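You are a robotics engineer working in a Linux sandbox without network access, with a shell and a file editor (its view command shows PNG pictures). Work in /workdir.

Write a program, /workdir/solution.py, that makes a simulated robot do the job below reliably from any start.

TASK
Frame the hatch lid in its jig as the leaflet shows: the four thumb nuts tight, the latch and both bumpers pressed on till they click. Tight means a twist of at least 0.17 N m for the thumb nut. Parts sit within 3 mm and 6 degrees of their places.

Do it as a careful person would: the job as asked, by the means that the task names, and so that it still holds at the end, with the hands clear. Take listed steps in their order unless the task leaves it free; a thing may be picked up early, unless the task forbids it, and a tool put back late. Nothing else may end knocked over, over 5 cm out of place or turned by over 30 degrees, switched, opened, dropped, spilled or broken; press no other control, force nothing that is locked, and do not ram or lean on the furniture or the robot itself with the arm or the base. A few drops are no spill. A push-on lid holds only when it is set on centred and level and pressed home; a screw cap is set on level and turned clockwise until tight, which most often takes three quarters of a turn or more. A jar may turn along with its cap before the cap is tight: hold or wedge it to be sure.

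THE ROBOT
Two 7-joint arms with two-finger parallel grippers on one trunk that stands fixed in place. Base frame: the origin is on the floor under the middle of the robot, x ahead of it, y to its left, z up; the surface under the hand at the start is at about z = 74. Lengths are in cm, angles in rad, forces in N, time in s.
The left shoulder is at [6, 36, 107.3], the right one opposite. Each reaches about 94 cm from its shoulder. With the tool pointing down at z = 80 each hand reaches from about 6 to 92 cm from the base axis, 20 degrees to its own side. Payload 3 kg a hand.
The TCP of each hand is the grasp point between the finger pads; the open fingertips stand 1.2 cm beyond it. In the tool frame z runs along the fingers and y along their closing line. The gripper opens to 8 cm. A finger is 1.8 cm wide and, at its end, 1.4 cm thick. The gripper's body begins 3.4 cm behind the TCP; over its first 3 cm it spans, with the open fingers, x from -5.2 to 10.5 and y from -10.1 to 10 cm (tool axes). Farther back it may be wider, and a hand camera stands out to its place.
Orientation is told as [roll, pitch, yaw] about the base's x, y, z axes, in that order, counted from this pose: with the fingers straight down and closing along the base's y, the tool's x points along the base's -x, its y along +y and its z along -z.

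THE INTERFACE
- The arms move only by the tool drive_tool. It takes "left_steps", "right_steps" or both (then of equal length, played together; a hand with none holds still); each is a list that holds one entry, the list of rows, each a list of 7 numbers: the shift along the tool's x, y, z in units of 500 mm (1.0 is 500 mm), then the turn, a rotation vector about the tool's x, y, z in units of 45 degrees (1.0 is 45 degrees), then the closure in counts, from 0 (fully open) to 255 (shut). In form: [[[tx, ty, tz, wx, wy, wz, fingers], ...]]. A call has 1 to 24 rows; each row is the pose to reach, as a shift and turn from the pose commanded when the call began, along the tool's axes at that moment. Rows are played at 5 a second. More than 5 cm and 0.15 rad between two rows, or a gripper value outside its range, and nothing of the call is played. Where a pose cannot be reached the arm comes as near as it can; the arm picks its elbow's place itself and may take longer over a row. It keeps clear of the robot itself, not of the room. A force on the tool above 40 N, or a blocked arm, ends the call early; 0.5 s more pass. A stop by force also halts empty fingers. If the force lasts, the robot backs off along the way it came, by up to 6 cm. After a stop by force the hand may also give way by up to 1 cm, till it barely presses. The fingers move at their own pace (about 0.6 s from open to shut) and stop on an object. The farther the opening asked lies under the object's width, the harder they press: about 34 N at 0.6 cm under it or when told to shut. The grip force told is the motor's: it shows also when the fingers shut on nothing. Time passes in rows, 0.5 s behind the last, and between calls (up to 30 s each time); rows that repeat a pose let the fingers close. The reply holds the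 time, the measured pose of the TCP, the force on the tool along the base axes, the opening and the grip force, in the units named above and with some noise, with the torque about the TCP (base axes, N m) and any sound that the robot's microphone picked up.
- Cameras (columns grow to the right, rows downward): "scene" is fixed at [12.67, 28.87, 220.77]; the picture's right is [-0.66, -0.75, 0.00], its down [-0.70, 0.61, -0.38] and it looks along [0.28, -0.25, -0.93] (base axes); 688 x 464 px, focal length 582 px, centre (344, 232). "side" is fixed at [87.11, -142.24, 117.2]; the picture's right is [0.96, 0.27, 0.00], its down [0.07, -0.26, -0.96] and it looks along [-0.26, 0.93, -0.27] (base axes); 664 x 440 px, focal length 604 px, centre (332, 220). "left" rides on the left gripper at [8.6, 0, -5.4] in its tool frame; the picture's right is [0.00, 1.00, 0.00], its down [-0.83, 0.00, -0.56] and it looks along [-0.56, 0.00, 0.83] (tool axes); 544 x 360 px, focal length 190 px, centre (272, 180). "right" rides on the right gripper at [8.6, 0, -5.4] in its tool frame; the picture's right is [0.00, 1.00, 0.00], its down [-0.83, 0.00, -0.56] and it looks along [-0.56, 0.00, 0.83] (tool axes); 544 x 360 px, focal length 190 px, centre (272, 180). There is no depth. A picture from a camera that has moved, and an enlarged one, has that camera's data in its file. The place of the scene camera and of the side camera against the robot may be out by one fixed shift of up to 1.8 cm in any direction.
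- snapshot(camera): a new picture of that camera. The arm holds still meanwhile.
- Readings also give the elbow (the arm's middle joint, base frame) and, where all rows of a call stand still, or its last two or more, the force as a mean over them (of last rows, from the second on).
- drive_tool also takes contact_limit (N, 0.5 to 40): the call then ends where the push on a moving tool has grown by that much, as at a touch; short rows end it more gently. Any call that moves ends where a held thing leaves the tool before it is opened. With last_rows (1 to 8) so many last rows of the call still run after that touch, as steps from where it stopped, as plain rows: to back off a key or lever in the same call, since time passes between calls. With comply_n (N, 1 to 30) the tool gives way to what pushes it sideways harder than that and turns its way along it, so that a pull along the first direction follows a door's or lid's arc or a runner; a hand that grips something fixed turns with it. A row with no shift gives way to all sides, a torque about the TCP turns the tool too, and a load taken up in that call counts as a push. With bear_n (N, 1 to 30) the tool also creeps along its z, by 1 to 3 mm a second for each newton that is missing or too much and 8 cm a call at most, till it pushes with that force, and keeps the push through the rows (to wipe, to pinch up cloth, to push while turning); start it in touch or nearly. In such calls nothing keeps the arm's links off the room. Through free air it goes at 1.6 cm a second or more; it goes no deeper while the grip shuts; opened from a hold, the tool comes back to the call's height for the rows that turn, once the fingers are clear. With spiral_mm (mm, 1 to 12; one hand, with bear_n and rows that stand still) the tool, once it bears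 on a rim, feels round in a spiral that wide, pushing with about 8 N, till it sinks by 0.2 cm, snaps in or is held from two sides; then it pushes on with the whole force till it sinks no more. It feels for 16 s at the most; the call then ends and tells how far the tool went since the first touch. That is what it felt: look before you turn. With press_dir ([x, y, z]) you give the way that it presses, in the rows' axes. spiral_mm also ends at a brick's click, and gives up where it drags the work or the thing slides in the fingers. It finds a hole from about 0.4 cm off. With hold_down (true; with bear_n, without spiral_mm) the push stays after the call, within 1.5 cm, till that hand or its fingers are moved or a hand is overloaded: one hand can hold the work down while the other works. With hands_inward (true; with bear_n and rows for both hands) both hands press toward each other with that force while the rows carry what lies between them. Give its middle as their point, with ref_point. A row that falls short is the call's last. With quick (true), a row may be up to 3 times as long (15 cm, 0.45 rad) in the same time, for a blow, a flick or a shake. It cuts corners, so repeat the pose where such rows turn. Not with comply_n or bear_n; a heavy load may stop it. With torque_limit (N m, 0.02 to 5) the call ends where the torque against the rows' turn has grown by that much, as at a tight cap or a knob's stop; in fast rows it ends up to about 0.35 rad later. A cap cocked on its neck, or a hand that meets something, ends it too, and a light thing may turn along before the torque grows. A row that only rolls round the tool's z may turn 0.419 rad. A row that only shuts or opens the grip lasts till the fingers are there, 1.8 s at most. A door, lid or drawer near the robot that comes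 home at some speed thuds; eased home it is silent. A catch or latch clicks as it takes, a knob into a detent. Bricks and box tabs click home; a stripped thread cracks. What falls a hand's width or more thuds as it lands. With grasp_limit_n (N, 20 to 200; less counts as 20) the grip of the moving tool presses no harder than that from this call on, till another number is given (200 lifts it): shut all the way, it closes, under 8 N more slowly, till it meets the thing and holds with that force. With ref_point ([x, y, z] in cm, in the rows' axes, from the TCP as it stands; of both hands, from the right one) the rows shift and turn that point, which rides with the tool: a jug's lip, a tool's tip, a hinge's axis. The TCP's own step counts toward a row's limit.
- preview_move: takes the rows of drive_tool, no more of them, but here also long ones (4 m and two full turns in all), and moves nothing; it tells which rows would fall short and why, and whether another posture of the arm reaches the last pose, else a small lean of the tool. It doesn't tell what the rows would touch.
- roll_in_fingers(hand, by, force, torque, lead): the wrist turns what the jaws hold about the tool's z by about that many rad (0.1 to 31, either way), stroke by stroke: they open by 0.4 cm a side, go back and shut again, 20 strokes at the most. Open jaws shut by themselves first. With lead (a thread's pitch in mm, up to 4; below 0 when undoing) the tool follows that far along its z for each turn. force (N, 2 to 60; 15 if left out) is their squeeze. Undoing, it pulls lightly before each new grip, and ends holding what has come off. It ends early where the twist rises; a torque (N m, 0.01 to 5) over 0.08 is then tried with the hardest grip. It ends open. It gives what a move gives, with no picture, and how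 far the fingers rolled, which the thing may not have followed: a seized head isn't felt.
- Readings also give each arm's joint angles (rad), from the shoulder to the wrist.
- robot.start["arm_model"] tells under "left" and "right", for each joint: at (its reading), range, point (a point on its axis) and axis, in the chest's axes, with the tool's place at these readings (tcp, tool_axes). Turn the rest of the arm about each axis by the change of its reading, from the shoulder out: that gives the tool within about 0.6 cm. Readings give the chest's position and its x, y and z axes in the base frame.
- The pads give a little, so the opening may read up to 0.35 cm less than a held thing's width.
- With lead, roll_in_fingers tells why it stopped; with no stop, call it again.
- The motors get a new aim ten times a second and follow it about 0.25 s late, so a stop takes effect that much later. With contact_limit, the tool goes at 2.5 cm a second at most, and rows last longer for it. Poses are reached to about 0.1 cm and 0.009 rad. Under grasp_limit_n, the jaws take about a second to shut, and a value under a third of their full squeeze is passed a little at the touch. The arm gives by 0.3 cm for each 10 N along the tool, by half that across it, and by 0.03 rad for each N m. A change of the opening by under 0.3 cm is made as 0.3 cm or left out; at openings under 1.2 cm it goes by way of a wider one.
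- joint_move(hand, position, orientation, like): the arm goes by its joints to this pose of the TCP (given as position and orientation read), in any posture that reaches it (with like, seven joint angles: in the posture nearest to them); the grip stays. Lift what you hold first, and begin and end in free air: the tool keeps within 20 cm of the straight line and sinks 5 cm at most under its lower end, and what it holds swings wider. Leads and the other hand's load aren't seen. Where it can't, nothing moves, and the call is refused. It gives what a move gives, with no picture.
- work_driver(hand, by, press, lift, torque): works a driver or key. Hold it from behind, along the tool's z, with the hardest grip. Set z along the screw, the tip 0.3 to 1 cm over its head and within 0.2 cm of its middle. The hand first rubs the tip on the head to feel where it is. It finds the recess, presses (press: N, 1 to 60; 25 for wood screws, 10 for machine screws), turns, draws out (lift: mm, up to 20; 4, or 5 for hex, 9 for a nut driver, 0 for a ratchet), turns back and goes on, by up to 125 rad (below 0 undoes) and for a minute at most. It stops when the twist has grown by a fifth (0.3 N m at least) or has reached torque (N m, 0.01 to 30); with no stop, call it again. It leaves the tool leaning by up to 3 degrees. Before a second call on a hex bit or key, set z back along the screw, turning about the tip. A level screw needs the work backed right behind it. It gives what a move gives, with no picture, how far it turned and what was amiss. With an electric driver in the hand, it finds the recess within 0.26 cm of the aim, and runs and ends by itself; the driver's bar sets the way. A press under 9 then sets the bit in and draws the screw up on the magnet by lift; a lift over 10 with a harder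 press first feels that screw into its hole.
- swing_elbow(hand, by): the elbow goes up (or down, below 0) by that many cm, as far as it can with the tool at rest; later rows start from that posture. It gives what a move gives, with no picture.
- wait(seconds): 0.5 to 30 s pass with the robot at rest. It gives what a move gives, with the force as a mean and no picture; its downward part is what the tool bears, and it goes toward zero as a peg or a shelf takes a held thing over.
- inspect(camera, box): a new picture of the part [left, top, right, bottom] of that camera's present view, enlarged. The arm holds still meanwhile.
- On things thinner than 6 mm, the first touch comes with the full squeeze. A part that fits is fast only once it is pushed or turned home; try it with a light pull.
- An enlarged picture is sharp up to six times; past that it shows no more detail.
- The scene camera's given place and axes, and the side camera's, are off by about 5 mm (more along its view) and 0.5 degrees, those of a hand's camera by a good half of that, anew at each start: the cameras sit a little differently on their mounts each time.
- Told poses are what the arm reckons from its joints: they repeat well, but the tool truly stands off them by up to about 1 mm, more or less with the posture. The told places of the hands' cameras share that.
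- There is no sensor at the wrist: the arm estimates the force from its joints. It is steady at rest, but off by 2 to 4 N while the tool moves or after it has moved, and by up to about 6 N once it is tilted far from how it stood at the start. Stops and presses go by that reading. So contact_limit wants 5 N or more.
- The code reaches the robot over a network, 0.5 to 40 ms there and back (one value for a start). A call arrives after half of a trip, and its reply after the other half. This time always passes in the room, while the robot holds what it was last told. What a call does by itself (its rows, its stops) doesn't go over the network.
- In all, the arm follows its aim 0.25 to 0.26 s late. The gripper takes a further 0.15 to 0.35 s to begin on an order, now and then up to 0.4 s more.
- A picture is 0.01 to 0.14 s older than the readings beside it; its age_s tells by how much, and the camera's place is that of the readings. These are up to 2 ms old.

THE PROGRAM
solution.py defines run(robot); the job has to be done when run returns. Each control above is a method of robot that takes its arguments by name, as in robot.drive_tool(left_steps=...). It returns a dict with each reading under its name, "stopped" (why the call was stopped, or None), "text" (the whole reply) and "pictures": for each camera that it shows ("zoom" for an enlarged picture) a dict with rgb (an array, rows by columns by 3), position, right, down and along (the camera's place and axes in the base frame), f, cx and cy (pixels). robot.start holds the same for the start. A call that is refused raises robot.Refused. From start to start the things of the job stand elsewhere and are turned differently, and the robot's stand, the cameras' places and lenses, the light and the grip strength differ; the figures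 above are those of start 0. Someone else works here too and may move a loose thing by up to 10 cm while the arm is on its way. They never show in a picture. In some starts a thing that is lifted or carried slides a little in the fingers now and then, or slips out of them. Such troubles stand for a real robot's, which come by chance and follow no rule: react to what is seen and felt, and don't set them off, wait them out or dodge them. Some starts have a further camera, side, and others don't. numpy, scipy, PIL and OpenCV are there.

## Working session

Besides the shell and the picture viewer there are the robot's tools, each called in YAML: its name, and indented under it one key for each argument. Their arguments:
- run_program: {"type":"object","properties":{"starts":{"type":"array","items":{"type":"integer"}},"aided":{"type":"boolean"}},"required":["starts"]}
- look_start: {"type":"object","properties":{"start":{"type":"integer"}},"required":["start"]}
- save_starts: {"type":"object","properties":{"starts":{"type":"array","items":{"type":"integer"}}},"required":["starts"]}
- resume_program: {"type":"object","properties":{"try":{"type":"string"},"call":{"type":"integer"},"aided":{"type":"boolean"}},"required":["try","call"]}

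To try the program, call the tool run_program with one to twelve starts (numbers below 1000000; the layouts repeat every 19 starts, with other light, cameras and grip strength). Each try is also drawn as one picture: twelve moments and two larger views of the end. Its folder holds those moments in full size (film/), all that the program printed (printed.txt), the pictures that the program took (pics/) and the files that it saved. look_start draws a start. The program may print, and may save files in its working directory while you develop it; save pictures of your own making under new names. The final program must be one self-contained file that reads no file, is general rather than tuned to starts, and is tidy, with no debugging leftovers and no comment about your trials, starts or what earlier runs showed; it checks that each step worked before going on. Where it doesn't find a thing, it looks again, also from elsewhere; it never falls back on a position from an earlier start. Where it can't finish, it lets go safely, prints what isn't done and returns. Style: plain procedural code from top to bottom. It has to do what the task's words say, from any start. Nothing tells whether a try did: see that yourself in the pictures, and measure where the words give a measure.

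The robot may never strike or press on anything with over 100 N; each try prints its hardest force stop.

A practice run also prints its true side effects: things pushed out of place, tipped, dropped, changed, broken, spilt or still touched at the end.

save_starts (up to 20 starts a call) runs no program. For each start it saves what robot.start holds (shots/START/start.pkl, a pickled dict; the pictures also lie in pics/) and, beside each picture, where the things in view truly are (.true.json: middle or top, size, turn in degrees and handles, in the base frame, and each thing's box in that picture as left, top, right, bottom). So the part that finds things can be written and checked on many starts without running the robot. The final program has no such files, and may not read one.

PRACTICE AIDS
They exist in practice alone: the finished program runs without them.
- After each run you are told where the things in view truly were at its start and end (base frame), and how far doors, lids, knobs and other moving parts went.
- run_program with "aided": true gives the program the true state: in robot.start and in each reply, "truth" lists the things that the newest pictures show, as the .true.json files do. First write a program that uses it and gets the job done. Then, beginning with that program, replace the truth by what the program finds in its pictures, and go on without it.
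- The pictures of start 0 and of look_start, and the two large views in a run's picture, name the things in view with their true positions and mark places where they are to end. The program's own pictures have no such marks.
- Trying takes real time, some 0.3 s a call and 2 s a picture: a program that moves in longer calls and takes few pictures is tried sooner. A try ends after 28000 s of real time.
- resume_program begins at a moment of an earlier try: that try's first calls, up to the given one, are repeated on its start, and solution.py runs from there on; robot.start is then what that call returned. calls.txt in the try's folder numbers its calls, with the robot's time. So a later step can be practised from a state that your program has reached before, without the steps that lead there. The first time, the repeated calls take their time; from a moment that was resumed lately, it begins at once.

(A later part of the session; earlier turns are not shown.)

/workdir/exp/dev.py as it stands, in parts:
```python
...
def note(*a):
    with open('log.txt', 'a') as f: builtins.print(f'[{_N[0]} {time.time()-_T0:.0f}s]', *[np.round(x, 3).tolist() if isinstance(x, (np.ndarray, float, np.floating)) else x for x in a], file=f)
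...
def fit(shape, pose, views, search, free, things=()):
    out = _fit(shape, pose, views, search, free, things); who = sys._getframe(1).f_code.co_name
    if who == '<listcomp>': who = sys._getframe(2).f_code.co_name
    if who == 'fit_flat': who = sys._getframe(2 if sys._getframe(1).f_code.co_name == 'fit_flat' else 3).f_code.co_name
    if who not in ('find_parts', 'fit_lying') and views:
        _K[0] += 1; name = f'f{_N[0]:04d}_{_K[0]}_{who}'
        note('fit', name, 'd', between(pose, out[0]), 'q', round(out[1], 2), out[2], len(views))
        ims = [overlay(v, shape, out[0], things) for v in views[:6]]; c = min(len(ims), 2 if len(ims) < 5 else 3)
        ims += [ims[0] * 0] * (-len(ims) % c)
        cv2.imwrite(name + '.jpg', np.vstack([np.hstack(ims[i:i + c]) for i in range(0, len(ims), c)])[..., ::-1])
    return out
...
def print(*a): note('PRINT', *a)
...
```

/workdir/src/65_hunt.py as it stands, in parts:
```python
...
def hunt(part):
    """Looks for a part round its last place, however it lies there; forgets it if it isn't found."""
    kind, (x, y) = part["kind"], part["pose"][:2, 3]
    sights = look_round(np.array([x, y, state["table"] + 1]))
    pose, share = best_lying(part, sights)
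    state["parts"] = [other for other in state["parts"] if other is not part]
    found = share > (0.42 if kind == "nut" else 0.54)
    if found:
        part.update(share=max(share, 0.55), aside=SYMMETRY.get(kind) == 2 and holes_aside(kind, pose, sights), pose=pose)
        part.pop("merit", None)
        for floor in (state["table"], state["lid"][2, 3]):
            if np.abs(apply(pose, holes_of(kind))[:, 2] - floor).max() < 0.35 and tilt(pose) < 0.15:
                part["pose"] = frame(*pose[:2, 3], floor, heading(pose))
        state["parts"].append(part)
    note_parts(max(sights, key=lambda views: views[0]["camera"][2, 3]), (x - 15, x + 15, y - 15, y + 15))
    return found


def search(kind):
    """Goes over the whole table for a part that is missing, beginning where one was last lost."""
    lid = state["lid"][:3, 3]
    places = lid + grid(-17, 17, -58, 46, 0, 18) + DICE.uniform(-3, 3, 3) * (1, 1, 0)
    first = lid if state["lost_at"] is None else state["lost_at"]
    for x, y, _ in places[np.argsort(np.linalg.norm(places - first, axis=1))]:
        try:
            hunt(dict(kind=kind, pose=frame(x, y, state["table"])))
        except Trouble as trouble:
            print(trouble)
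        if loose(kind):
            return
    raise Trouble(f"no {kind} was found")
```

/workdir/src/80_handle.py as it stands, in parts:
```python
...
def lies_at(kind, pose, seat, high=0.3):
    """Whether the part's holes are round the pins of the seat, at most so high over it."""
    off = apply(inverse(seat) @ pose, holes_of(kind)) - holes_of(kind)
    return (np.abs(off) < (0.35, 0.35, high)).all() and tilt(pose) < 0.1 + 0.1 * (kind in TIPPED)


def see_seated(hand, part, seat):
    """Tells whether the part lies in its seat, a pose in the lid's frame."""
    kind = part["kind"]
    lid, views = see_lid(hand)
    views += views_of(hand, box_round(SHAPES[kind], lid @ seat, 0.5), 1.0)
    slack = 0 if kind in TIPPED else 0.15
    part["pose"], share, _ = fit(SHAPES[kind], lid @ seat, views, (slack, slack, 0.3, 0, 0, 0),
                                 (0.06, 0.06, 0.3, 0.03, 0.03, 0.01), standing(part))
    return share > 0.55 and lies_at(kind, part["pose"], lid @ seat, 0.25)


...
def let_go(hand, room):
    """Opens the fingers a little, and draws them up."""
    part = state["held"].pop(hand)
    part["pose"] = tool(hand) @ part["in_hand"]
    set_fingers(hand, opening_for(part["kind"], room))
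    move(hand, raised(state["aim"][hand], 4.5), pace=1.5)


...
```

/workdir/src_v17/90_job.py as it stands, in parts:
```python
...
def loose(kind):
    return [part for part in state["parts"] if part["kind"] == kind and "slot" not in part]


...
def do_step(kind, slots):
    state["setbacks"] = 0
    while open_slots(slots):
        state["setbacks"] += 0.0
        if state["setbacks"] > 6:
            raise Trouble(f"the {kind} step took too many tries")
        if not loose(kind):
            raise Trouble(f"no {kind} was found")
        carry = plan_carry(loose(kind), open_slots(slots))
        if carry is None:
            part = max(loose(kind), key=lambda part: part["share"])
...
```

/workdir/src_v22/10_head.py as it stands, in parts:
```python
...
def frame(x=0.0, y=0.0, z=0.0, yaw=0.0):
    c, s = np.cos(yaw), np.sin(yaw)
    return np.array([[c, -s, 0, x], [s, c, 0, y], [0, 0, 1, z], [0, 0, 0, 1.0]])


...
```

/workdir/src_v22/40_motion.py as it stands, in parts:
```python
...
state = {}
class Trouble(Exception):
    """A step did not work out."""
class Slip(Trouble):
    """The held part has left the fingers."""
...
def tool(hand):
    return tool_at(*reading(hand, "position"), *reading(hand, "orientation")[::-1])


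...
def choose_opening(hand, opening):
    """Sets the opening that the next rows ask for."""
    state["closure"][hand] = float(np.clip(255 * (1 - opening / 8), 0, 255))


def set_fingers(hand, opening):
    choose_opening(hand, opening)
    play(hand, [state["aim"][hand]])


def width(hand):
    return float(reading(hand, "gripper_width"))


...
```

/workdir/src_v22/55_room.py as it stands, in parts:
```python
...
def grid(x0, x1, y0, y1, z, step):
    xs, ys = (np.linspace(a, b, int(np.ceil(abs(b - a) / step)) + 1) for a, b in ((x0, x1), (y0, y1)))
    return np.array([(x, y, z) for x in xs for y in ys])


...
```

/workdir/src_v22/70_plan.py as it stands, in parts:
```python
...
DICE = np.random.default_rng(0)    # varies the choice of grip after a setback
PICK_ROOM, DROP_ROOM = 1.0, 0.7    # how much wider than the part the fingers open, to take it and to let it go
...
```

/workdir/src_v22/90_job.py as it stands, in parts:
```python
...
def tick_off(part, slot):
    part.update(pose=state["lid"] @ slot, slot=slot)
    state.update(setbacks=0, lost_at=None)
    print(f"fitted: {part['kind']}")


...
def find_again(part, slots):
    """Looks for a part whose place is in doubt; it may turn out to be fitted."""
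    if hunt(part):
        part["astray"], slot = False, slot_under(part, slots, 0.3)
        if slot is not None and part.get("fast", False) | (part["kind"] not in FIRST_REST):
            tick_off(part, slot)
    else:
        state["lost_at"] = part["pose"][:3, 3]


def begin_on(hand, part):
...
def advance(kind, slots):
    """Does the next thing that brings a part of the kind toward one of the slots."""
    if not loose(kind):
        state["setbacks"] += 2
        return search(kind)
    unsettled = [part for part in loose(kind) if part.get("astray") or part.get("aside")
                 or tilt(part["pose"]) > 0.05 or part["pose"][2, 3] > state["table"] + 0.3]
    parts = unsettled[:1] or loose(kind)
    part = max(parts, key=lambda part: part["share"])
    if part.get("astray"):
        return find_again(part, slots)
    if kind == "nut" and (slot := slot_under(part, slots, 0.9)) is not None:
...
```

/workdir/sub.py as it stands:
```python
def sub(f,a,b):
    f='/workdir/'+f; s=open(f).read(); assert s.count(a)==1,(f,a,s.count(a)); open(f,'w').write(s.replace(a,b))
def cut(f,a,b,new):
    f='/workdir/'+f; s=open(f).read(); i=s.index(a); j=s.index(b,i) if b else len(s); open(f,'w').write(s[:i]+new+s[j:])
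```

```bash
cd /workdir && python3 - <<'EOF'
from sub import *
sub('src/65_hunt.py','''    found = share > (0.42 if kind == "nut" else 0.54)
''','''    found = share > 0.52
''')
cut('src/65_hunt.py','def search(kind):',None,'''def search(kind):
    """Goes over the whole table for a part that is missing, beginning where it was lost."""
    lid, known = state["lid"][:3, 3], len(loose(kind))
    first, state["lost_at"] = lid if state["lost_at"] is None else state["lost_at"], None
    places = np.r_[[first], lid + grid(-17, 17, -58, 46, 0, 18)] + DICE.uniform(-3, 3, 3) * (1, 1, 0)
    for x, y, _ in places[np.argsort(np.linalg.norm(places - first, axis=1))]:
        try:
            hunt(dict(kind=kind, pose=frame(x, y, state["table"])))
        except Trouble as trouble:
            print(trouble)
        if len(loose(kind)) > known:
            return
    raise Trouble(f"the missing {kind} was not found")
''')
sub('src/90_job.py','''    if not loose(kind):
''','''    if not loose(kind) or state["lost_at"] is not None:
''')
sub('src/90_job.py','''    state.update(setbacks=0, lost_at=None)
''','''    state["setbacks"] = 0
''')
sub('src/90_job.py','''    else:
        state["lost_at"] = part["pose"][:3, 3]
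''','''    elif len(loose(part["kind"])) < len(slots):
        state["lost_at"] = part["pose"][:3, 3]
''')
sub('src/80_handle.py','return share > 0.55 and lies_at(kind, part["pose"], lid @ seat, 0.25)','return share > 0.5 and lies_at(kind, part["pose"], lid @ seat, 0.35 if kind == "latch" else 0.25)')
sub('exp/dev.py',"if who not in ('find_parts', 'fit_lying') and views:","if who not in ('find_parts', 'fit_lying', 'reconcile') and views:")
EOF
cat > exp/drop.py <<'EOF'


# ================= stress test: let parts go on their way
_play = play; _RNG = [None]; _DROPPED = {}
def play(hand, poses, **options):
    part = state['held'].get(hand); names = [sys._getframe(i).f_code.co_name for i in range(1, 5)]
    if _RNG[0] is None: _RNG[0] = np.random.default_rng(int(state['lens']['left']['f'] * 1000 + state['lens']['right']['f'] * 77777))
    R = _RNG[0]
    if part and names[2] == 'travel' and names[3] == 'thread_on' and len(poses) > 6 and KINDS.get(part['kind'], 0) > part.get('drops', 0) and _DROPPED.get(part['kind'], 0) < 2 * KINDS[part['kind']] + 1:
        part['drops'] = part.get('drops', 0) + 1; _DROPPED[part['kind']] = _DROPPED.get(part['kind'], 0) + 1
        n = len(poses); k = int(R.integers(1, n - 2) if R.random() < 0.4 else R.integers(max(n - 9, 1), n - 2))
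        _play(hand, poses[:k]); state['held'].pop(hand); choose_opening(hand, width(hand) + 0.7)
        _play(hand, poses[k:k + 3]); set_fingers(hand, 0)
        part['pose'] = tool(hand) @ part['in_hand']
        raise Slip(f"DROP {part['kind']}")
    return _play(hand, poses, **options)
KINDS = {'bracket': 1, 'short tube': 1, 'long tube': 1, 'rib': 1, 'hinge': 2, 'gusset': 1, 'nut': 1, 'latch': 2, 'bumper': 1}
def tighten(hand, home):
    let_go(hand, PICK_ROOM); return True
_check_fitted = check_fitted
def check_fitted(hand, part, seat, slot):
    return tick_off(part, slot) if part['kind'] == 'nut' else _check_fitted(hand, part, seat, slot)
def retighten(part, seat): return 'right'
_do_step = do_step
def do_step(kind, slots):
    try: _do_step(kind, slots)
    except Trouble as t: note('PRINT GAVE UP', t); state.update(setbacks=0, lost_at=None)
EOF
./build.sh exp/dev.py exp/drop.py
```

```text
(no output)
```

run_program:
  starts: [73,74,75,76,80,84,85,86]

```text
start 73: the program ran to its end; ended at 3151 s after 2147 calls; force stops 0; side effects: none; picture: runs/023_start73/film.png
truly, at the start (base frame, cm): drilled corner bracket middle [71.1, 39.6, 74.6], turned -130.0 degrees; drilled corner bracket middle [61.9, 40.9, 74.6], turned 98.0 degrees; drilled corner bracket middle [91.7, 33.0, 74.6], turned 53.0 degrees; drilled corner bracket middle [66.1, 29.1, 74.6], turned -107.0 degrees; long frame tube middle [79.2, -12.9, 74.6], turned -176.0 degrees; short frame tube middle [62.1, 57.0, 74.6], turned 110.0 degrees; cross rib middle [58.4, -29.9, 74.6], turned 172.0 degrees; corner gusset middle [48.6, 40.1, 74.6], turned -71.0 degrees; long frame tube middle [72.5, -19.7, 74.6], turned -176.0 degrees; short frame tube middle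 [56.6, 30.2, 74.6], turned -98.0 degrees; cross rib middle [53.9, -44.1, 74.6], turned -174.0 degrees; corner gusset middle [74.8, 59.8, 74.6], turned 72.0 degrees; lid hinge middle [47.2, 15.4, 75.3], turned -70.0 degrees; slam latch middle [84.1, -35.3, 75.4], turned -111.0 degrees; thumb nut middle [54.7, -17.0, 74.9], turned 60.0 degrees; thumb nut middle [61.3, -37.0, 74.9], turned 155.0 degrees
truly, at the end (base frame, cm): drilled corner bracket middle [59.5, 15.4, 75.5], turned -90.0 degrees; drilled corner bracket middle [59.4, -5.6, 75.5], turned 0.0 degrees; drilled corner bracket middle [72.5, -5.7, 75.5], turned 90.0 degrees; drilled corner bracket middle [72.5, 15.4, 75.5], turned 180.0 degrees; long frame tube middle [74.9, 4.9, 75.5], turned -90.0 degrees; short frame tube middle [62.1, 57.0, 74.6], turned 110.0 degrees; cross rib middle [65.9, 9.4, 75.5], turned 0.0 degrees; corner gusset middle [59.6, 15.3, 76.8], turned -90.0 degrees; long frame tube middle [57.0, 4.9, 75.5], turned 90.0 degrees; short frame tube middle [64.3, 20.6, 74.6], turned 4.0 degrees; cross rib middle [66.0, 0.4, 75.5], turned -180.0 degrees; corner gusset middle [59.6, -5.5, 76.8], turned 0.0 degrees; lid hinge middle [75.1, 4.9, 77.5], turned -90.0 degrees; slam latch middle [59.2, 4.9, 76.4], turned -90.0 degrees; thumb nut middle [57.0, -8.0, 77.9], turned 60.0 degrees; thumb nut middle [86.5, -14.0, 75.2], turned -112.0 degrees
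5 left

start 74: the program ran to its end; ended at 4474 s after 3014 calls; force stops 0; side effects: none; picture: runs/023_start74/film.png
truly, at the start (base frame, cm): drilled corner bracket middle [52.1, 45.6, 74.6], turned 2.0 degrees; drilled corner bracket middle [81.9, 16.9, 74.6], turned -99.0 degrees; drilled corner bracket middle [55.3, 60.1, 74.6], turned -67.0 degrees; drilled corner bracket middle [62.8, 40.4, 74.6], turned 42.0 degrees; long frame tube middle [69.1, -4.1, 74.6], turned 9.0 degrees; short frame tube middle [50.5, 37.9, 74.6], turned -6.0 degrees; cross rib middle [81.0, -6.1, 74.6], turned 92.0 degrees; corner gusset middle [90.3, 41.1, 74.6], turned 1.0 degrees; long frame tube middle [87.1, -25.3, 74.6], turned -115.0 degrees; short frame tube middle [49.2, 23.1, 74.6], turned -73.0 degrees; cross rib middle [67.3, -12.8, 74.6], turned 29.0 degrees; corner gusset middle [73.6, 53.4, 74.6], turned -71.0 degrees; lid hinge middle [46.0, 3.1, 75.3], turned -89.0 degrees; slam latch middle [61.2, -25.9, 75.4], turned -135.0 degrees; thumb nut middle [51.8, 11.2, 74.9], turned 84.0 degrees; thumb nut middle [55.0, -5.5, 74.9], turned 116.0 degrees
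truly, at the end (base frame, cm): drilled corner bracket middle [59.5, 25.5, 75.7], turned -91.0 degrees; drilled corner bracket middle [59.1, 4.4, 76.3], turned -1.0 degrees; drilled corner bracket middle [72.5, 25.3, 75.7], turned 179.0 degrees; drilled corner bracket middle [72.3, 4.3, 76.3], turned 89.0 degrees; long frame tube middle [74.8, 14.7, 75.9], turned -91.0 degrees; short frame tube middle [59.5, 31.8, 74.6], turned -11.0 degrees; cross rib middle [66.7, 8.7, 76.2], turned 90.0 degrees; corner gusset middle [59.3, 4.6, 77.6], turned -1.0 degrees; long frame tube middle [56.9, 14.9, 76.0], turned -91.0 degrees; short frame tube middle [49.2, 23.1, 74.6], turned -73.0 degrees; cross rib middle [65.9, 19.4, 75.9], turned -1.0 degrees; corner gusset middle [59.6, 25.4, 77.0], turned -91.0 degrees; lid hinge middle [75.0, 14.8, 77.9], turned -91.0 degrees; slam latch middle [63.4, 3.8, 77.7], turned 78.0 degrees; thumb nut middle [74.9, 27.7, 77.9], turned -31.0 degrees; thumb nut middle [57.1, 27.9, 78.0], turned 118.0 degrees
4 left

start 75: the program ran to its end; ended at 8076 s after 4593 calls; force stops 0; side effects: none; picture: runs/023_start75/film.png
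truly, at the start (base frame, cm): drilled corner bracket middle [46.2, 33.5, 74.6], turned 90.0 degrees; drilled corner bracket middle [47.0, 23.7, 74.6], turned 121.0 degrees; drilled corner bracket middle [61.6, 29.6, 74.6], turned -2.0 degrees; drilled corner bracket middle [78.6, 8.7, 74.6], turned -24.0 degrees; long frame tube middle [68.4, -21.1, 74.6], turned 172.0 degrees; short frame tube middle [73.6, 30.9, 74.6], turned -134.0 degrees; cross rib middle [59.2, -16.6, 74.6], turned 178.0 degrees; corner gusset middle [62.8, 41.8, 74.6], turned -13.0 degrees; long frame tube middle [65.5, -25.1, 74.6], turned -1.0 degrees; short frame tube middle [69.0, 22.9, 74.6], turned -5.0 degrees; cross rib middle [75.1, -35.7, 74.6], turned 13.0 degrees; corner gusset middle [76.7, 48.4, 74.6], turned 170.0 degrees; lid hinge middle [43.3, -6.7, 75.3], turned -85.0 degrees; slam latch middle [59.1, -46.4, 75.4], turned 139.0 degrees; thumb nut middle [49.7, -38.1, 74.9], turned -58.0 degrees; thumb nut middle [43.1, -45.9, 74.9], turned -4.0 degrees
truly, at the end (base frame, cm): drilled corner bracket middle [67.6, -10.4, 75.5], turned 90.0 degrees; drilled corner bracket middle [67.7, 10.6, 75.5], turned -179.0 degrees; drilled corner bracket middle [54.5, 10.7, 75.5], turned -90.0 degrees; drilled corner bracket middle [54.5, -10.4, 75.5], turned 0.0 degrees; long frame tube middle [68.4, -21.1, 74.6], turned 173.0 degrees; short frame tube middle [61.0, -12.8, 75.5], turned 180.0 degrees; cross rib middle [60.3, -16.4, 74.6], turned -179.0 degrees; corner gusset middle [54.7, 10.5, 76.8], turned -90.0 degrees; long frame tube middle [67.8, -26.1, 74.6], turned -1.0 degrees; short frame tube middle [61.1, 12.9, 75.5], turned 0.0 degrees; cross rib middle [69.2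, -19.0, 74.6], turned -2.0 degrees; corner gusset middle [54.6, -10.3, 76.8], turned 0.0 degrees; lid hinge middle [49.1, -3.9, 75.9], turned -90.0 degrees; slam latch middle [54.3, 0.1, 76.4], turned -90.0 degrees; thumb nut middle [52.2, 13.0, 77.9], turned -89.0 degrees; thumb nut middle [69.9, -12.8, 77.9], turned -83.0 degrees
6 left

start 76: the program ran to its end; ended at 4258 s after 2694 calls; force stops 0; side effects: none; picture: runs/023_start76/film.png
truly, at the start (base frame, cm): drilled corner bracket middle [42.8, 17.5, 74.6], turned 45.0 degrees; drilled corner bracket middle [56.0, 24.6, 74.6], turned -70.0 degrees; drilled corner bracket middle [43.1, 28.6, 74.6], turned 169.0 degrees; drilled corner bracket middle [68.9, 18.1, 74.6], turned -94.0 degrees; long frame tube middle [73.5, -24.0, 74.6], turned 174.0 degrees; short frame tube middle [72.7, 43.8, 74.6], turned -173.0 degrees; cross rib middle [80.0, -39.0, 74.6], turned -106.0 degrees; corner gusset middle [46.2, 41.8, 74.6], turned -21.0 degrees; long frame tube middle [64.4, -60.5, 74.6], turned -41.0 degrees; short frame tube middle [78.9, 0.6, 74.6], turned 166.0 degrees; cross rib middle [62.9, -35.0, 74.6], turned -173.0 degrees; corner gusset middle [66.8, 32.2, 74.6], turned 59.0 degrees; lid hinge middle [40.5, -4.0, 75.3], turned -92.0 degrees; slam latch middle [70.1, -42.9, 75.4], turned -162.0 degrees; thumb nut middle [56.8, -27.6, 74.9], turned 58.0 degrees; thumb nut middle [50.9, -26.9, 74.9], turned 117.0 degrees
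truly, at the end (base frame, cm): drilled corner bracket middle [54.5, -15.6, 75.5], turned -1.0 degrees; drilled corner bracket middle [54.4, 5.5, 75.5], turned -90.0 degrees; drilled corner bracket middle [67.5, 5.5, 75.5], turned -180.0 degrees; drilled corner bracket middle [67.6, -15.6, 75.5], turned 91.0 degrees; long frame tube middle [70.0, -5.0, 75.5], turned 90.0 degrees; short frame tube middle [60.9, 7.8, 75.5], turned 0.0 degrees; cross rib middle [80.0, -39.0, 74.6], turned -106.0 degrees; corner gusset middle [54.5, 5.3, 76.8], turned -90.0 degrees; long frame tube middle [52.1, -5.1, 75.5], turned 90.0 degrees; short frame tube middle [61.0, -12.1, 75.5], turned -6.0 degrees; cross rib middle [63.7, -3.6, 75.5], turned -89.0 degrees; corner gusset middle [54.6, -15.4, 76.8], turned 0.0 degrees; lid hinge middle [58.4, -2.9, 76.4], turned -90.0 degrees; slam latch middle [54.3, -5.1, 76.4], turned -90.0 degrees; thumb nut middle [69.9, -17.9, 77.9], turned -150.0 degrees; thumb nut middle [69.9, 7.9, 77.9], turned -21.0 degrees
6 left

start 80: the program ran to its end; ended at 4662 s after 2811 calls; force stops 0; side effects: none; picture: runs/023_start80/film.png
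truly, at the start (base frame, cm): drilled corner bracket middle [71.4, 30.7, 74.6], turned 134.0 degrees; drilled corner bracket middle [60.4, 24.2, 74.6], turned -178.0 degrees; drilled corner bracket middle [77.1, 42.1, 74.6], turned -156.0 degrees; drilled corner bracket middle [47.8, 23.0, 74.6], turned -155.0 degrees; long frame tube middle [77.3, 3.2, 74.6], turned 99.0 degrees; short frame tube middle [60.7, 31.9, 74.6], turned 25.0 degrees; cross rib middle [49.9, -24.6, 74.6], turned -51.0 degrees; corner gusset middle [59.3, 40.2, 74.6], turned -81.0 degrees; long frame tube middle [69.3, -22.5, 74.6], turned 19.0 degrees; short frame tube middle [50.8, 50.5, 74.6], turned 39.0 degrees; cross rib middle [87.4, -25.6, 74.6], turned 158.0 degrees; corner gusset middle [45.0, 35.1, 74.6], turned 20.0 degrees; lid hinge middle [45.4, -0.6, 75.3], turned -89.0 degrees; slam latch middle [78.6, -51.8, 75.4], turned 64.0 degrees; thumb nut middle [53.3, -37.5, 74.9], turned -168.0 degrees; thumb nut middle [61.8, -30.5, 74.9], turned -98.0 degrees
truly, at the end (base frame, cm): drilled corner bracket middle [67.4, -10.6, 75.5], turned 90.0 degrees; drilled corner bracket middle [54.4, 10.4, 75.5], turned -90.0 degrees; drilled corner bracket middle [67.5, 10.4, 75.5], turned -180.0 degrees; drilled corner bracket middle [54.3, -10.7, 75.5], turned 0.0 degrees; long frame tube middle [52.0, -0.1, 75.5], turned 90.0 degrees; short frame tube middle [62.2, 16.0, 74.6], turned -176.0 degrees; cross rib middle [60.9, -4.7, 75.5], turned -180.0 degrees; corner gusset middle [54.5, 10.3, 76.8], turned -90.0 degrees; long frame tube middle [69.8, -0.1, 75.5], turned 90.0 degrees; short frame tube middle [50.8, 50.5, 74.6], turned 39.0 degrees; cross rib middle [60.9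, 4.4, 75.5], turned 0.0 degrees; corner gusset middle [54.5, -10.5, 76.8], turned 0.0 degrees; lid hinge middle [70.0, -0.2, 77.5], turned -90.0 degrees; slam latch middle [58.9, -2.4, 76.9], turned -167.0 degrees; thumb nut middle [69.8, 12.8, 77.9], turned 122.0 degrees; thumb nut middle [69.8, -13.0, 77.9], turned 109.0 degrees
5 left

start 84: the program ran to its end; ended at 2402 s after 1784 calls; force stops 0; side effects: none; picture: runs/023_start84/film.png
truly, at the start (base frame, cm): drilled corner bracket middle [41.6, 33.0, 74.6], turned 66.0 degrees; drilled corner bracket middle [65.0, 28.4, 74.6], turned 28.0 degrees; drilled corner bracket middle [66.4, 49.1, 74.6], turned -11.0 degrees; drilled corner bracket middle [61.1, 1.3, 74.6], turned 179.0 degrees; long frame tube middle [63.0, -12.0, 74.6], turned 85.0 degrees; short frame tube middle [28.8, 31.3, 74.6], turned 150.0 degrees; cross rib middle [27.4, -20.2, 74.6], turned -117.0 degrees; corner gusset middle [35.4, 48.4, 74.6], turned -105.0 degrees; long frame tube middle [48.9, -22.2, 74.6], turned -1.0 degrees; short frame tube middle [53.2, 24.7, 74.6], turned -48.0 degrees; cross rib middle [52.1, -34.5, 74.6], turned -14.0 degrees; corner gusset middle [51.6, 35.2, 74.6], turned -68.0 degrees; lid hinge middle [29.1, 10.1, 75.3], turned -91.0 degrees; slam latch middle [60.2, -48.9, 75.4], turned -28.0 degrees; thumb nut middle [37.3, -50.8, 74.9], turned 45.0 degrees; thumb nut middle [37.8, -39.8, 74.9], turned -2.0 degrees
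truly, at the end (base frame, cm): drilled corner bracket middle [39.6, 10.6, 75.5], turned -90.0 degrees; drilled corner bracket middle [52.6, -10.4, 75.5], turned 90.0 degrees; drilled corner bracket middle [39.6, -10.4, 75.5], turned 0.0 degrees; drilled corner bracket middle [52.7, 10.6, 75.5], turned -180.0 degrees; long frame tube middle [37.2, 0.1, 75.5], turned 90.0 degrees; short frame tube middle [46.1, -12.9, 75.5], turned 0.0 degrees; cross rib middle [46.2, 4.6, 75.5], turned -180.0 degrees; corner gusset middle [39.7, -10.4, 76.8], turned 0.0 degrees; long frame tube middle [55.0, 0.1, 75.5], turned 90.0 degrees; short frame tube middle [46.2, 13.0, 75.5], turned -179.0 degrees; cross rib middle [46.1, -4.4, 75.5], turned -180.0 degrees; corner gusset middle [39.7, 10.5, 76.8], turned -90.0 degrees; lid hinge middle [55.3, 0.1, 77.5], turned -90.0 degrees; slam latch middle [39.3, 0.1, 76.4], turned -90.0 degrees; thumb nut middle [55.0, -12.8, 77.8], turned 170.0 degrees; thumb nut middle [37.8, -39.8, 74.9], turned -2.0 degrees
3 left

start 85: the program ran to its end; ended at 2618 s after 1936 calls; force stops 0; side effects: none; picture: runs/023_start85/film.png
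truly, at the start (base frame, cm): drilled corner bracket middle [83.7, 28.1, 74.6], turned 49.0 degrees; drilled corner bracket middle [83.3, 48.1, 74.6], turned 167.0 degrees; drilled corner bracket middle [84.7, 11.4, 74.6], turned -80.0 degrees; drilled corner bracket middle [88.0, 37.5, 74.6], turned -93.0 degrees; long frame tube middle [63.6, -10.8, 74.6], turned -3.0 degrees; short frame tube middle [56.4, 42.0, 74.6], turned 21.0 degrees; cross rib middle [74.1, -14.7, 74.6], turned 178.0 degrees; corner gusset middle [67.9, 56.7, 74.6], turned -13.0 degrees; long frame tube middle [57.2, -21.4, 74.6], turned -120.0 degrees; short frame tube middle [53.3, 31.4, 74.6], turned 179.0 degrees; cross rib middle [85.9, -23.6, 74.6], turned -17.0 degrees; corner gusset middle [68.3, 36.2, 74.6], turned -27.0 degrees; lid hinge middle [46.1, 26.0, 75.3], turned 88.0 degrees; slam latch middle [83.8, -9.4, 75.4], turned 69.0 degrees; thumb nut middle [71.6, -36.2, 74.9], turned -122.0 degrees; thumb nut middle [55.9, -40.2, 74.9], turned -104.0 degrees
truly, at the end (base frame, cm): drilled corner bracket middle [59.5, 20.5, 75.5], turned -91.0 degrees; drilled corner bracket middle [72.6, 20.5, 75.5], turned 180.0 degrees; drilled corner bracket middle [59.3, -0.5, 75.5], turned -1.0 degrees; drilled corner bracket middle [72.5, -0.6, 75.5], turned 90.0 degrees; long frame tube middle [74.9, 10.0, 75.5], turned -90.0 degrees; short frame tube middle [66.0, 22.9, 75.5], turned 180.0 degrees; cross rib middle [66.0, 5.5, 75.5], turned 0.0 degrees; corner gusset middle [59.5, -0.3, 76.8], turned 1.0 degrees; long frame tube middle [57.1, 10.0, 75.5], turned -90.0 degrees; short frame tube middle [65.9, -2.8, 75.5], turned 179.0 degrees; cross rib middle [66.0, 14.6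, 75.5], turned -1.0 degrees; corner gusset middle [59.6, 20.4, 76.8], turned -90.0 degrees; lid hinge middle [75.1, 10.0, 77.5], turned -90.0 degrees; slam latch middle [59.2, 10.1, 76.4], turned -90.0 degrees; thumb nut middle [74.9, 22.9, 77.9], turned -46.0 degrees; thumb nut middle [57.0, -2.8, 77.9], turned 146.0 degrees
1 left

start 86: the program ran to its end; ended at 59 s after 55 calls; force stops 0; side effects: none; picture: runs/023_start86/film.png
truly, at the start (base frame, cm): drilled corner bracket middle [56.1, 40.3, 74.6], turned 174.0 degrees; drilled corner bracket middle [83.7, 9.2, 74.6], turned -149.0 degrees; drilled corner bracket middle [54.6, 19.8, 74.6], turned -14.0 degrees; drilled corner bracket middle [69.6, 17.9, 74.6], turned -10.0 degrees; long frame tube middle [76.7, -27.1, 74.6], turned -154.0 degrees; short frame tube middle [54.5, 29.8, 74.6], turned 35.0 degrees; cross rib middle [68.1, -37.0, 74.6], turned 9.0 degrees; corner gusset middle [64.7, 35.7, 74.6], turned 2.0 degrees; long frame tube middle [83.9, -48.9, 74.6], turned 56.0 degrees; short frame tube middle [79.6, 20.1, 74.6], turned 93.0 degrees; cross rib middle [50.1, -46.1, 74.6], turned -93.0 degrees; corner gusset middle [76.8, 38.7, 74.6], turned 134.0 degrees; lid hinge middle [48.0, -16.3, 75.3], turned 72.0 degrees; slam latch middle [82.8, -35.8, 75.4], turned 140.0 degrees; thumb nut middle [80.3, -10.5, 74.9], turned -80.0 degrees; thumb nut middle [58.4, -46.7, 74.9], turned 177.0 degrees
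truly, at the end (base frame, cm): drilled corner bracket middle [56.1, 40.3, 74.6], turned 174.0 degrees; drilled corner bracket middle [83.7, 9.2, 74.6], turned -149.0 degrees; drilled corner bracket middle [54.6, 19.8, 74.6], turned -14.0 degrees; drilled corner bracket middle [69.6, 17.9, 74.6], turned -10.0 degrees; long frame tube middle [76.7, -27.1, 74.6], turned -154.0 degrees; short frame tube middle [54.5, 29.8, 74.6], turned 35.0 degrees; cross rib middle [68.1, -37.0, 74.6], turned 9.0 degrees; corner gusset middle [64.7, 35.7, 74.6], turned 2.0 degrees; long frame tube middle [83.9, -48.9, 74.6], turned 56.0 degrees; short frame tube middle [79.6, 20.1, 74.6], turned 93.0 degrees; cross rib middle [50.1, -46.1, 74.6], turned -93.0 degrees; corner gusset middle [76.8, 38.7, 74.6], turned 134.0 degrees; lid hinge middle [48.0, -16.3, 75.3], turned 72.0 degrees; slam latch middle [82.8, -35.8, 75.4], turned 140.0 degrees; thumb nut middle [80.3, -10.5, 74.9], turned -80.0 degrees; thumb nut middle [58.4, -46.7, 74.9], turned 177.0 degrees
20 left
```

```bash
cd /workdir && ls && ls runs | tail -30 && cat build.sh && wc -l src/* && tail -30 runs/023_start86/log.txt | cut -c1-220
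```

```text
__pycache__
build.sh
cal0.pkl
cal1.pkl
exp
g0.py
g1.py
g2.py
g3.py
g4.py
g5.py
g6.py
lg.sh
lib0.py
lidfree.pkl
mont.py
off.py
pics
runs
shots
show.py
solution.py
src
src_v17
src_v21
src_v22
start0
sub.py
t_a.py
t_b.py
t_bump.py
t_cal.py
t_det.py
t_elb.py
t_h2.py
t_held.py
t_hunt.py
t_leaf.py
t_nut.py
t_plan.py
t_rake.py
t_rel.py
t_stat.py
017_start42
018_start0
019_start0
020_start0
021_start19
021_start24
021_start27
021_start28
021_start40
021_start42
022_start58
022_start59
022_start60
022_start62
022_start63
022_start64
022_start67
022_start68
022_start69
022_start70
022_start71
022_start72
023_start73
023_start74
023_start75
023_start76
023_start80
023_start84
023_start85
023_start86
#!/bin/bash
# usage: build.sh [extra files appended after src]
cd /workdir; cat src/*.py "$@" > solution.py; python3 -m py_compile solution.py
   69 src/10_head.py
   60 src/20_build.py
  167 src/25_shapes.py
  141 src/30_fit.py
  200 src/40_motion.py
  163 src/50_map.py
  111 src/55_room.py
  112 src/60_survey.py
  175 src/65_hunt.py
  192 src/70_plan.py
  269 src/80_handle.py
  154 src/90_job.py
 1813 total
[6 3s] fit f0006_1_find_lid d [0.064, -0.027, 0.217, 0.0, -0.0, 0.004] q 0.69 1439 4
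[36 20s] fit f0036_2_find_leaflet d [-0.0, -0.063, -0.0, 0.0, -0.0, -0.0] q 0.41 164 4
[52 97s] CALL drive_tool {} row 11 (left hand): the arm was blocked {'the left forearm leant on something, up to 12 N': ''} t 56.0 [38.58, 39.94, 102.01] F [1.1, 0.2, 2.9] w 8.0
[52 97s]  move travel l err [-0.58, -0.06, 0.012, -0.004, -0.009, 0.004] F [1.1, 0.2, 2.9] w 8.0 STOP
[52 97s] PRINT stopped: the left arm was held up on its way
[55 98s] PRINT not fitted: 4 x bracket, 2 x short tube, 2 x long tube, 2 x rib, 1 x hinge, 2 x gusset, 4 x nut, 1 x latch, 2 x bumper
```

```bash
cd /workdir; cat exp/dev.py; cat exp/drop.py
```

```text
# ================= development hooks
import pickle, time, sys, traceback, builtins
_T0 = time.time(); _N = [0]; _K = [0]
def note(*a):
    with open('log.txt', 'a') as f: builtins.print(f'[{_N[0]} {time.time()-_T0:.0f}s]', *[np.round(x, 3).tolist() if isinstance(x, (np.ndarray, float, np.floating)) else x for x in a], file=f)
def p6(P): return np.r_[P[:3, 3], Rotation.from_matrix(P[:3, :3]).as_euler('xyz')]
_call = call
def call(control, **a):
    _N[0] += 1
    r = _call(control, **a)
    extra = {k: v for k, v in r.items() if not k.startswith(('left', 'right', 'chest', 'stop', 'truth', 'hardest')) and k not in ('stopped', 'text', 't', 'pictures')}
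    if control in ('inspect', 'snapshot'):
        pass
    elif r.get('stopped') or extra or 'bear_n' in a or control not in ('drive_tool', 'swing_elbow'):
        h = a.get('hand') or ('left' if 'left_steps' in a else 'right')
        note('CALL', control, {k: v for k, v in a.items() if 'steps' not in k and k != 'press_dir'}, str(r.get('stopped')).replace('stopped in ', '').replace('the force on the tool changed by as much as was asked', 'CONTACT').split('; the commanded')[0][:110], extra, 't', r['t'], r[h + '_position'], 'F', r[h + '_wrist_force'], 'w', r[h + '_gripper_width'])
    return r
def overlay(view, shape, pose, things=()):
    im = view['rgb'].copy(); e = find_edges(view, shape, pose, 0.15, things)
    if e:
        for p, w in zip(e['pixel'], match(e, np.zeros(6), 0.025)[1]):
            cv2.circle(im, (int((p[0]-.5)*16), int((p[1]-.5)*16)), 12, (0, 255, 0) if w > 0.4 else (255, 0, 0), -1, cv2.LINE_AA, 4)
    return im
_fit = fit
def fit(shape, pose, views, search, free, things=()):
    out = _fit(shape, pose, views, search, free, things); who = sys._getframe(1).f_code.co_name
    if who == '<listcomp>': who = sys._getframe(2).f_code.co_name
    if who == 'fit_flat': who = sys._getframe(2 if sys._getframe(1).f_code.co_name == 'fit_flat' else 3).f_code.co_name
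    if who not in ('find_parts', 'fit_lying', 'reconcile') and views:
        _K[0] += 1; name = f'f{_N[0]:04d}_{_K[0]}_{who}'
        note('fit', name, 'd', between(pose, out[0]), 'q', round(out[1], 2), out[2], len(views))
        ims = [overlay(v, shape, out[0], things) for v in views[:6]]; c = min(len(ims), 2 if len(ims) < 5 else 3)
        ims += [ims[0] * 0] * (-len(ims) % c)
        cv2.imwrite(name + '.jpg', np.vstack([np.hstack(ims[i:i + c]) for i in range(0, len(ims), c)])[..., ::-1])
    return out
import builtins
def print(*a): note('PRINT', *a)
def checkpoint(tag=''):
    pickle.dump({k: v for k, v in state.items() if k not in ('robot',)}, open(f'state{_N[0]:04d}.pkl', 'wb'))
def restore(robot, path):
    state.update(pickle.load(open(path, 'rb')), robot=robot); _N[0] = int(path[-8:-4]); state.setdefault('aim', {h: tool(h) for h in HANDS})
_move = move
def move(hand, *goals, **o):
    r = _move(hand, *goals, **o)
    if sys._getframe(1).f_code.co_name in ('travel','settle','let_go','pick_up','tighten','wind','free_hand') and not r['stopped']: return r
    note(' move', sys._getframe(1).f_code.co_name, hand[0], 'err', between(goals[-1], tool(hand)), 'F', reading(hand, 'wrist_force'), 'w', width(hand), 'STOP' if r['stopped'] else '')
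    return r
_settle = settle
def settle(hand, goal, points, tol):
    n = _N[0]; m = _settle(hand, goal, points, tol)
    if tol < .1: note(' settle', m, _N[0] - n)
    return m
_plan_carry = plan_carry
def plan_carry(parts, slots):
    checkpoint(parts[0]['kind'])
    out = _plan_carry(parts, slots)
    if out:
        part, hand, grip, held, goal, slot = out
        note('PLAN', part['kind'], hand, p6(part['pose'])[[0, 1, 5]].round(1), 'grip', p6(grip).round(2), 'to', p6(goal)[[0, 1, 5]].round(1), slot is not None)
    return out
def _logged(name):
    f = globals()[name]
    def g(part):
        out = f(part); note('PLAN', name, part['kind'], p6(part['pose']).round(2), out and out[0], out and (p6(out[1][0]).round(2), p6(out[1][-1])[:3].round(1)) if name != 'plan_righting' else out and p6(out[1] @ out[2]).round(2)); return out
    globals()[name] = g
for _n in ('plan_rake', 'plan_roll', 'plan_righting'): _logged(_n)
_best_lying = best_lying
def best_lying(part, sights):
    checkpoint('lost'); pickle.dump((part, [[{k: v for k, v in w.items() if k != 'tones'} for w in s] for s in sights]), open(f'lost{_N[0]:04d}.pkl', 'wb'))
    pose, share = _best_lying(part, sights)
    note('PRINT hunt', part['kind'], p6(part['pose'])[:3].round(1), '->', pose is not None and p6(pose).round(2), round(share, 2))
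    if pose is not None:
        ims = [overlay(min(vs, key=lambda v: length(project(v, pose[:3, 3])[0] - (272, 180))), SHAPES[part['kind']], pose) for vs in sights]
        cv2.imwrite(f'h{_N[0]:04d}.jpg', np.hstack(ims)[..., ::-1])
    return pose, share
_survey = survey
def survey(hand):
    _survey(hand)
    if hand == 'right': note('PRINT surveyed', 'wall', state['wall'] - state['lid'][1, 3], {k: [round(p['share'], 2) for p in loose(k)] for k, s in STEPS if len(loose(k)) != len(s)})
_finish = finish
def finish():
    checkpoint('end'); _finish()
    builtins.print(sum(len(open_slots(s)) for k, s in STEPS), 'left')


# ================= stress test: let parts go on their way
_play = play; _RNG = [None]; _DROPPED = {}
def play(hand, poses, **options):
    part = state['held'].get(hand); names = [sys._getframe(i).f_code.co_name for i in range(1, 5)]
    if _RNG[0] is None: _RNG[0] = np.random.default_rng(int(state['lens']['left']['f'] * 1000 + state['lens']['right']['f'] * 77777))
    R = _RNG[0]
    if part and names[2] == 'travel' and names[3] == 'thread_on' and len(poses) > 6 and KINDS.get(part['kind'], 0) > part.get('drops', 0) and _DROPPED.get(part['kind'], 0) < 2 * KINDS[part['kind']] + 1:
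        part['drops'] = part.get('drops', 0) + 1; _DROPPED[part['kind']] = _DROPPED.get(part['kind'], 0) + 1
        n = len(poses); k = int(R.integers(1, n - 2) if R.random() < 0.4 else R.integers(max(n - 9, 1), n - 2))
        _play(hand, poses[:k]); state['held'].pop(hand); choose_opening(hand, width(hand) + 0.7)
        _play(hand, poses[k:k + 3]); set_fingers(hand, 0)
        part['pose'] = tool(hand) @ part['in_hand']
        raise Slip(f"DROP {part['kind']}")
    return _play(hand, poses, **options)
KINDS = {'bracket': 1, 'short tube': 1, 'long tube': 1, 'rib': 1, 'hinge': 2, 'gusset': 1, 'nut': 1, 'latch': 2, 'bumper': 1}
def tighten(hand, home):
    let_go(hand, PICK_ROOM); return True
_check_fitted = check_fitted
def check_fitted(hand, part, seat, slot):
    return tick_off(part, slot) if part['kind'] == 'nut' else _check_fitted(hand, part, seat, slot)
def retighten(part, seat): return 'right'
_do_step = do_step
def do_step(kind, slots):
    try: _do_step(kind, slots)
    except Trouble as t: note('PRINT GAVE UP', t); state.update(setbacks=0, lost_at=None)
```

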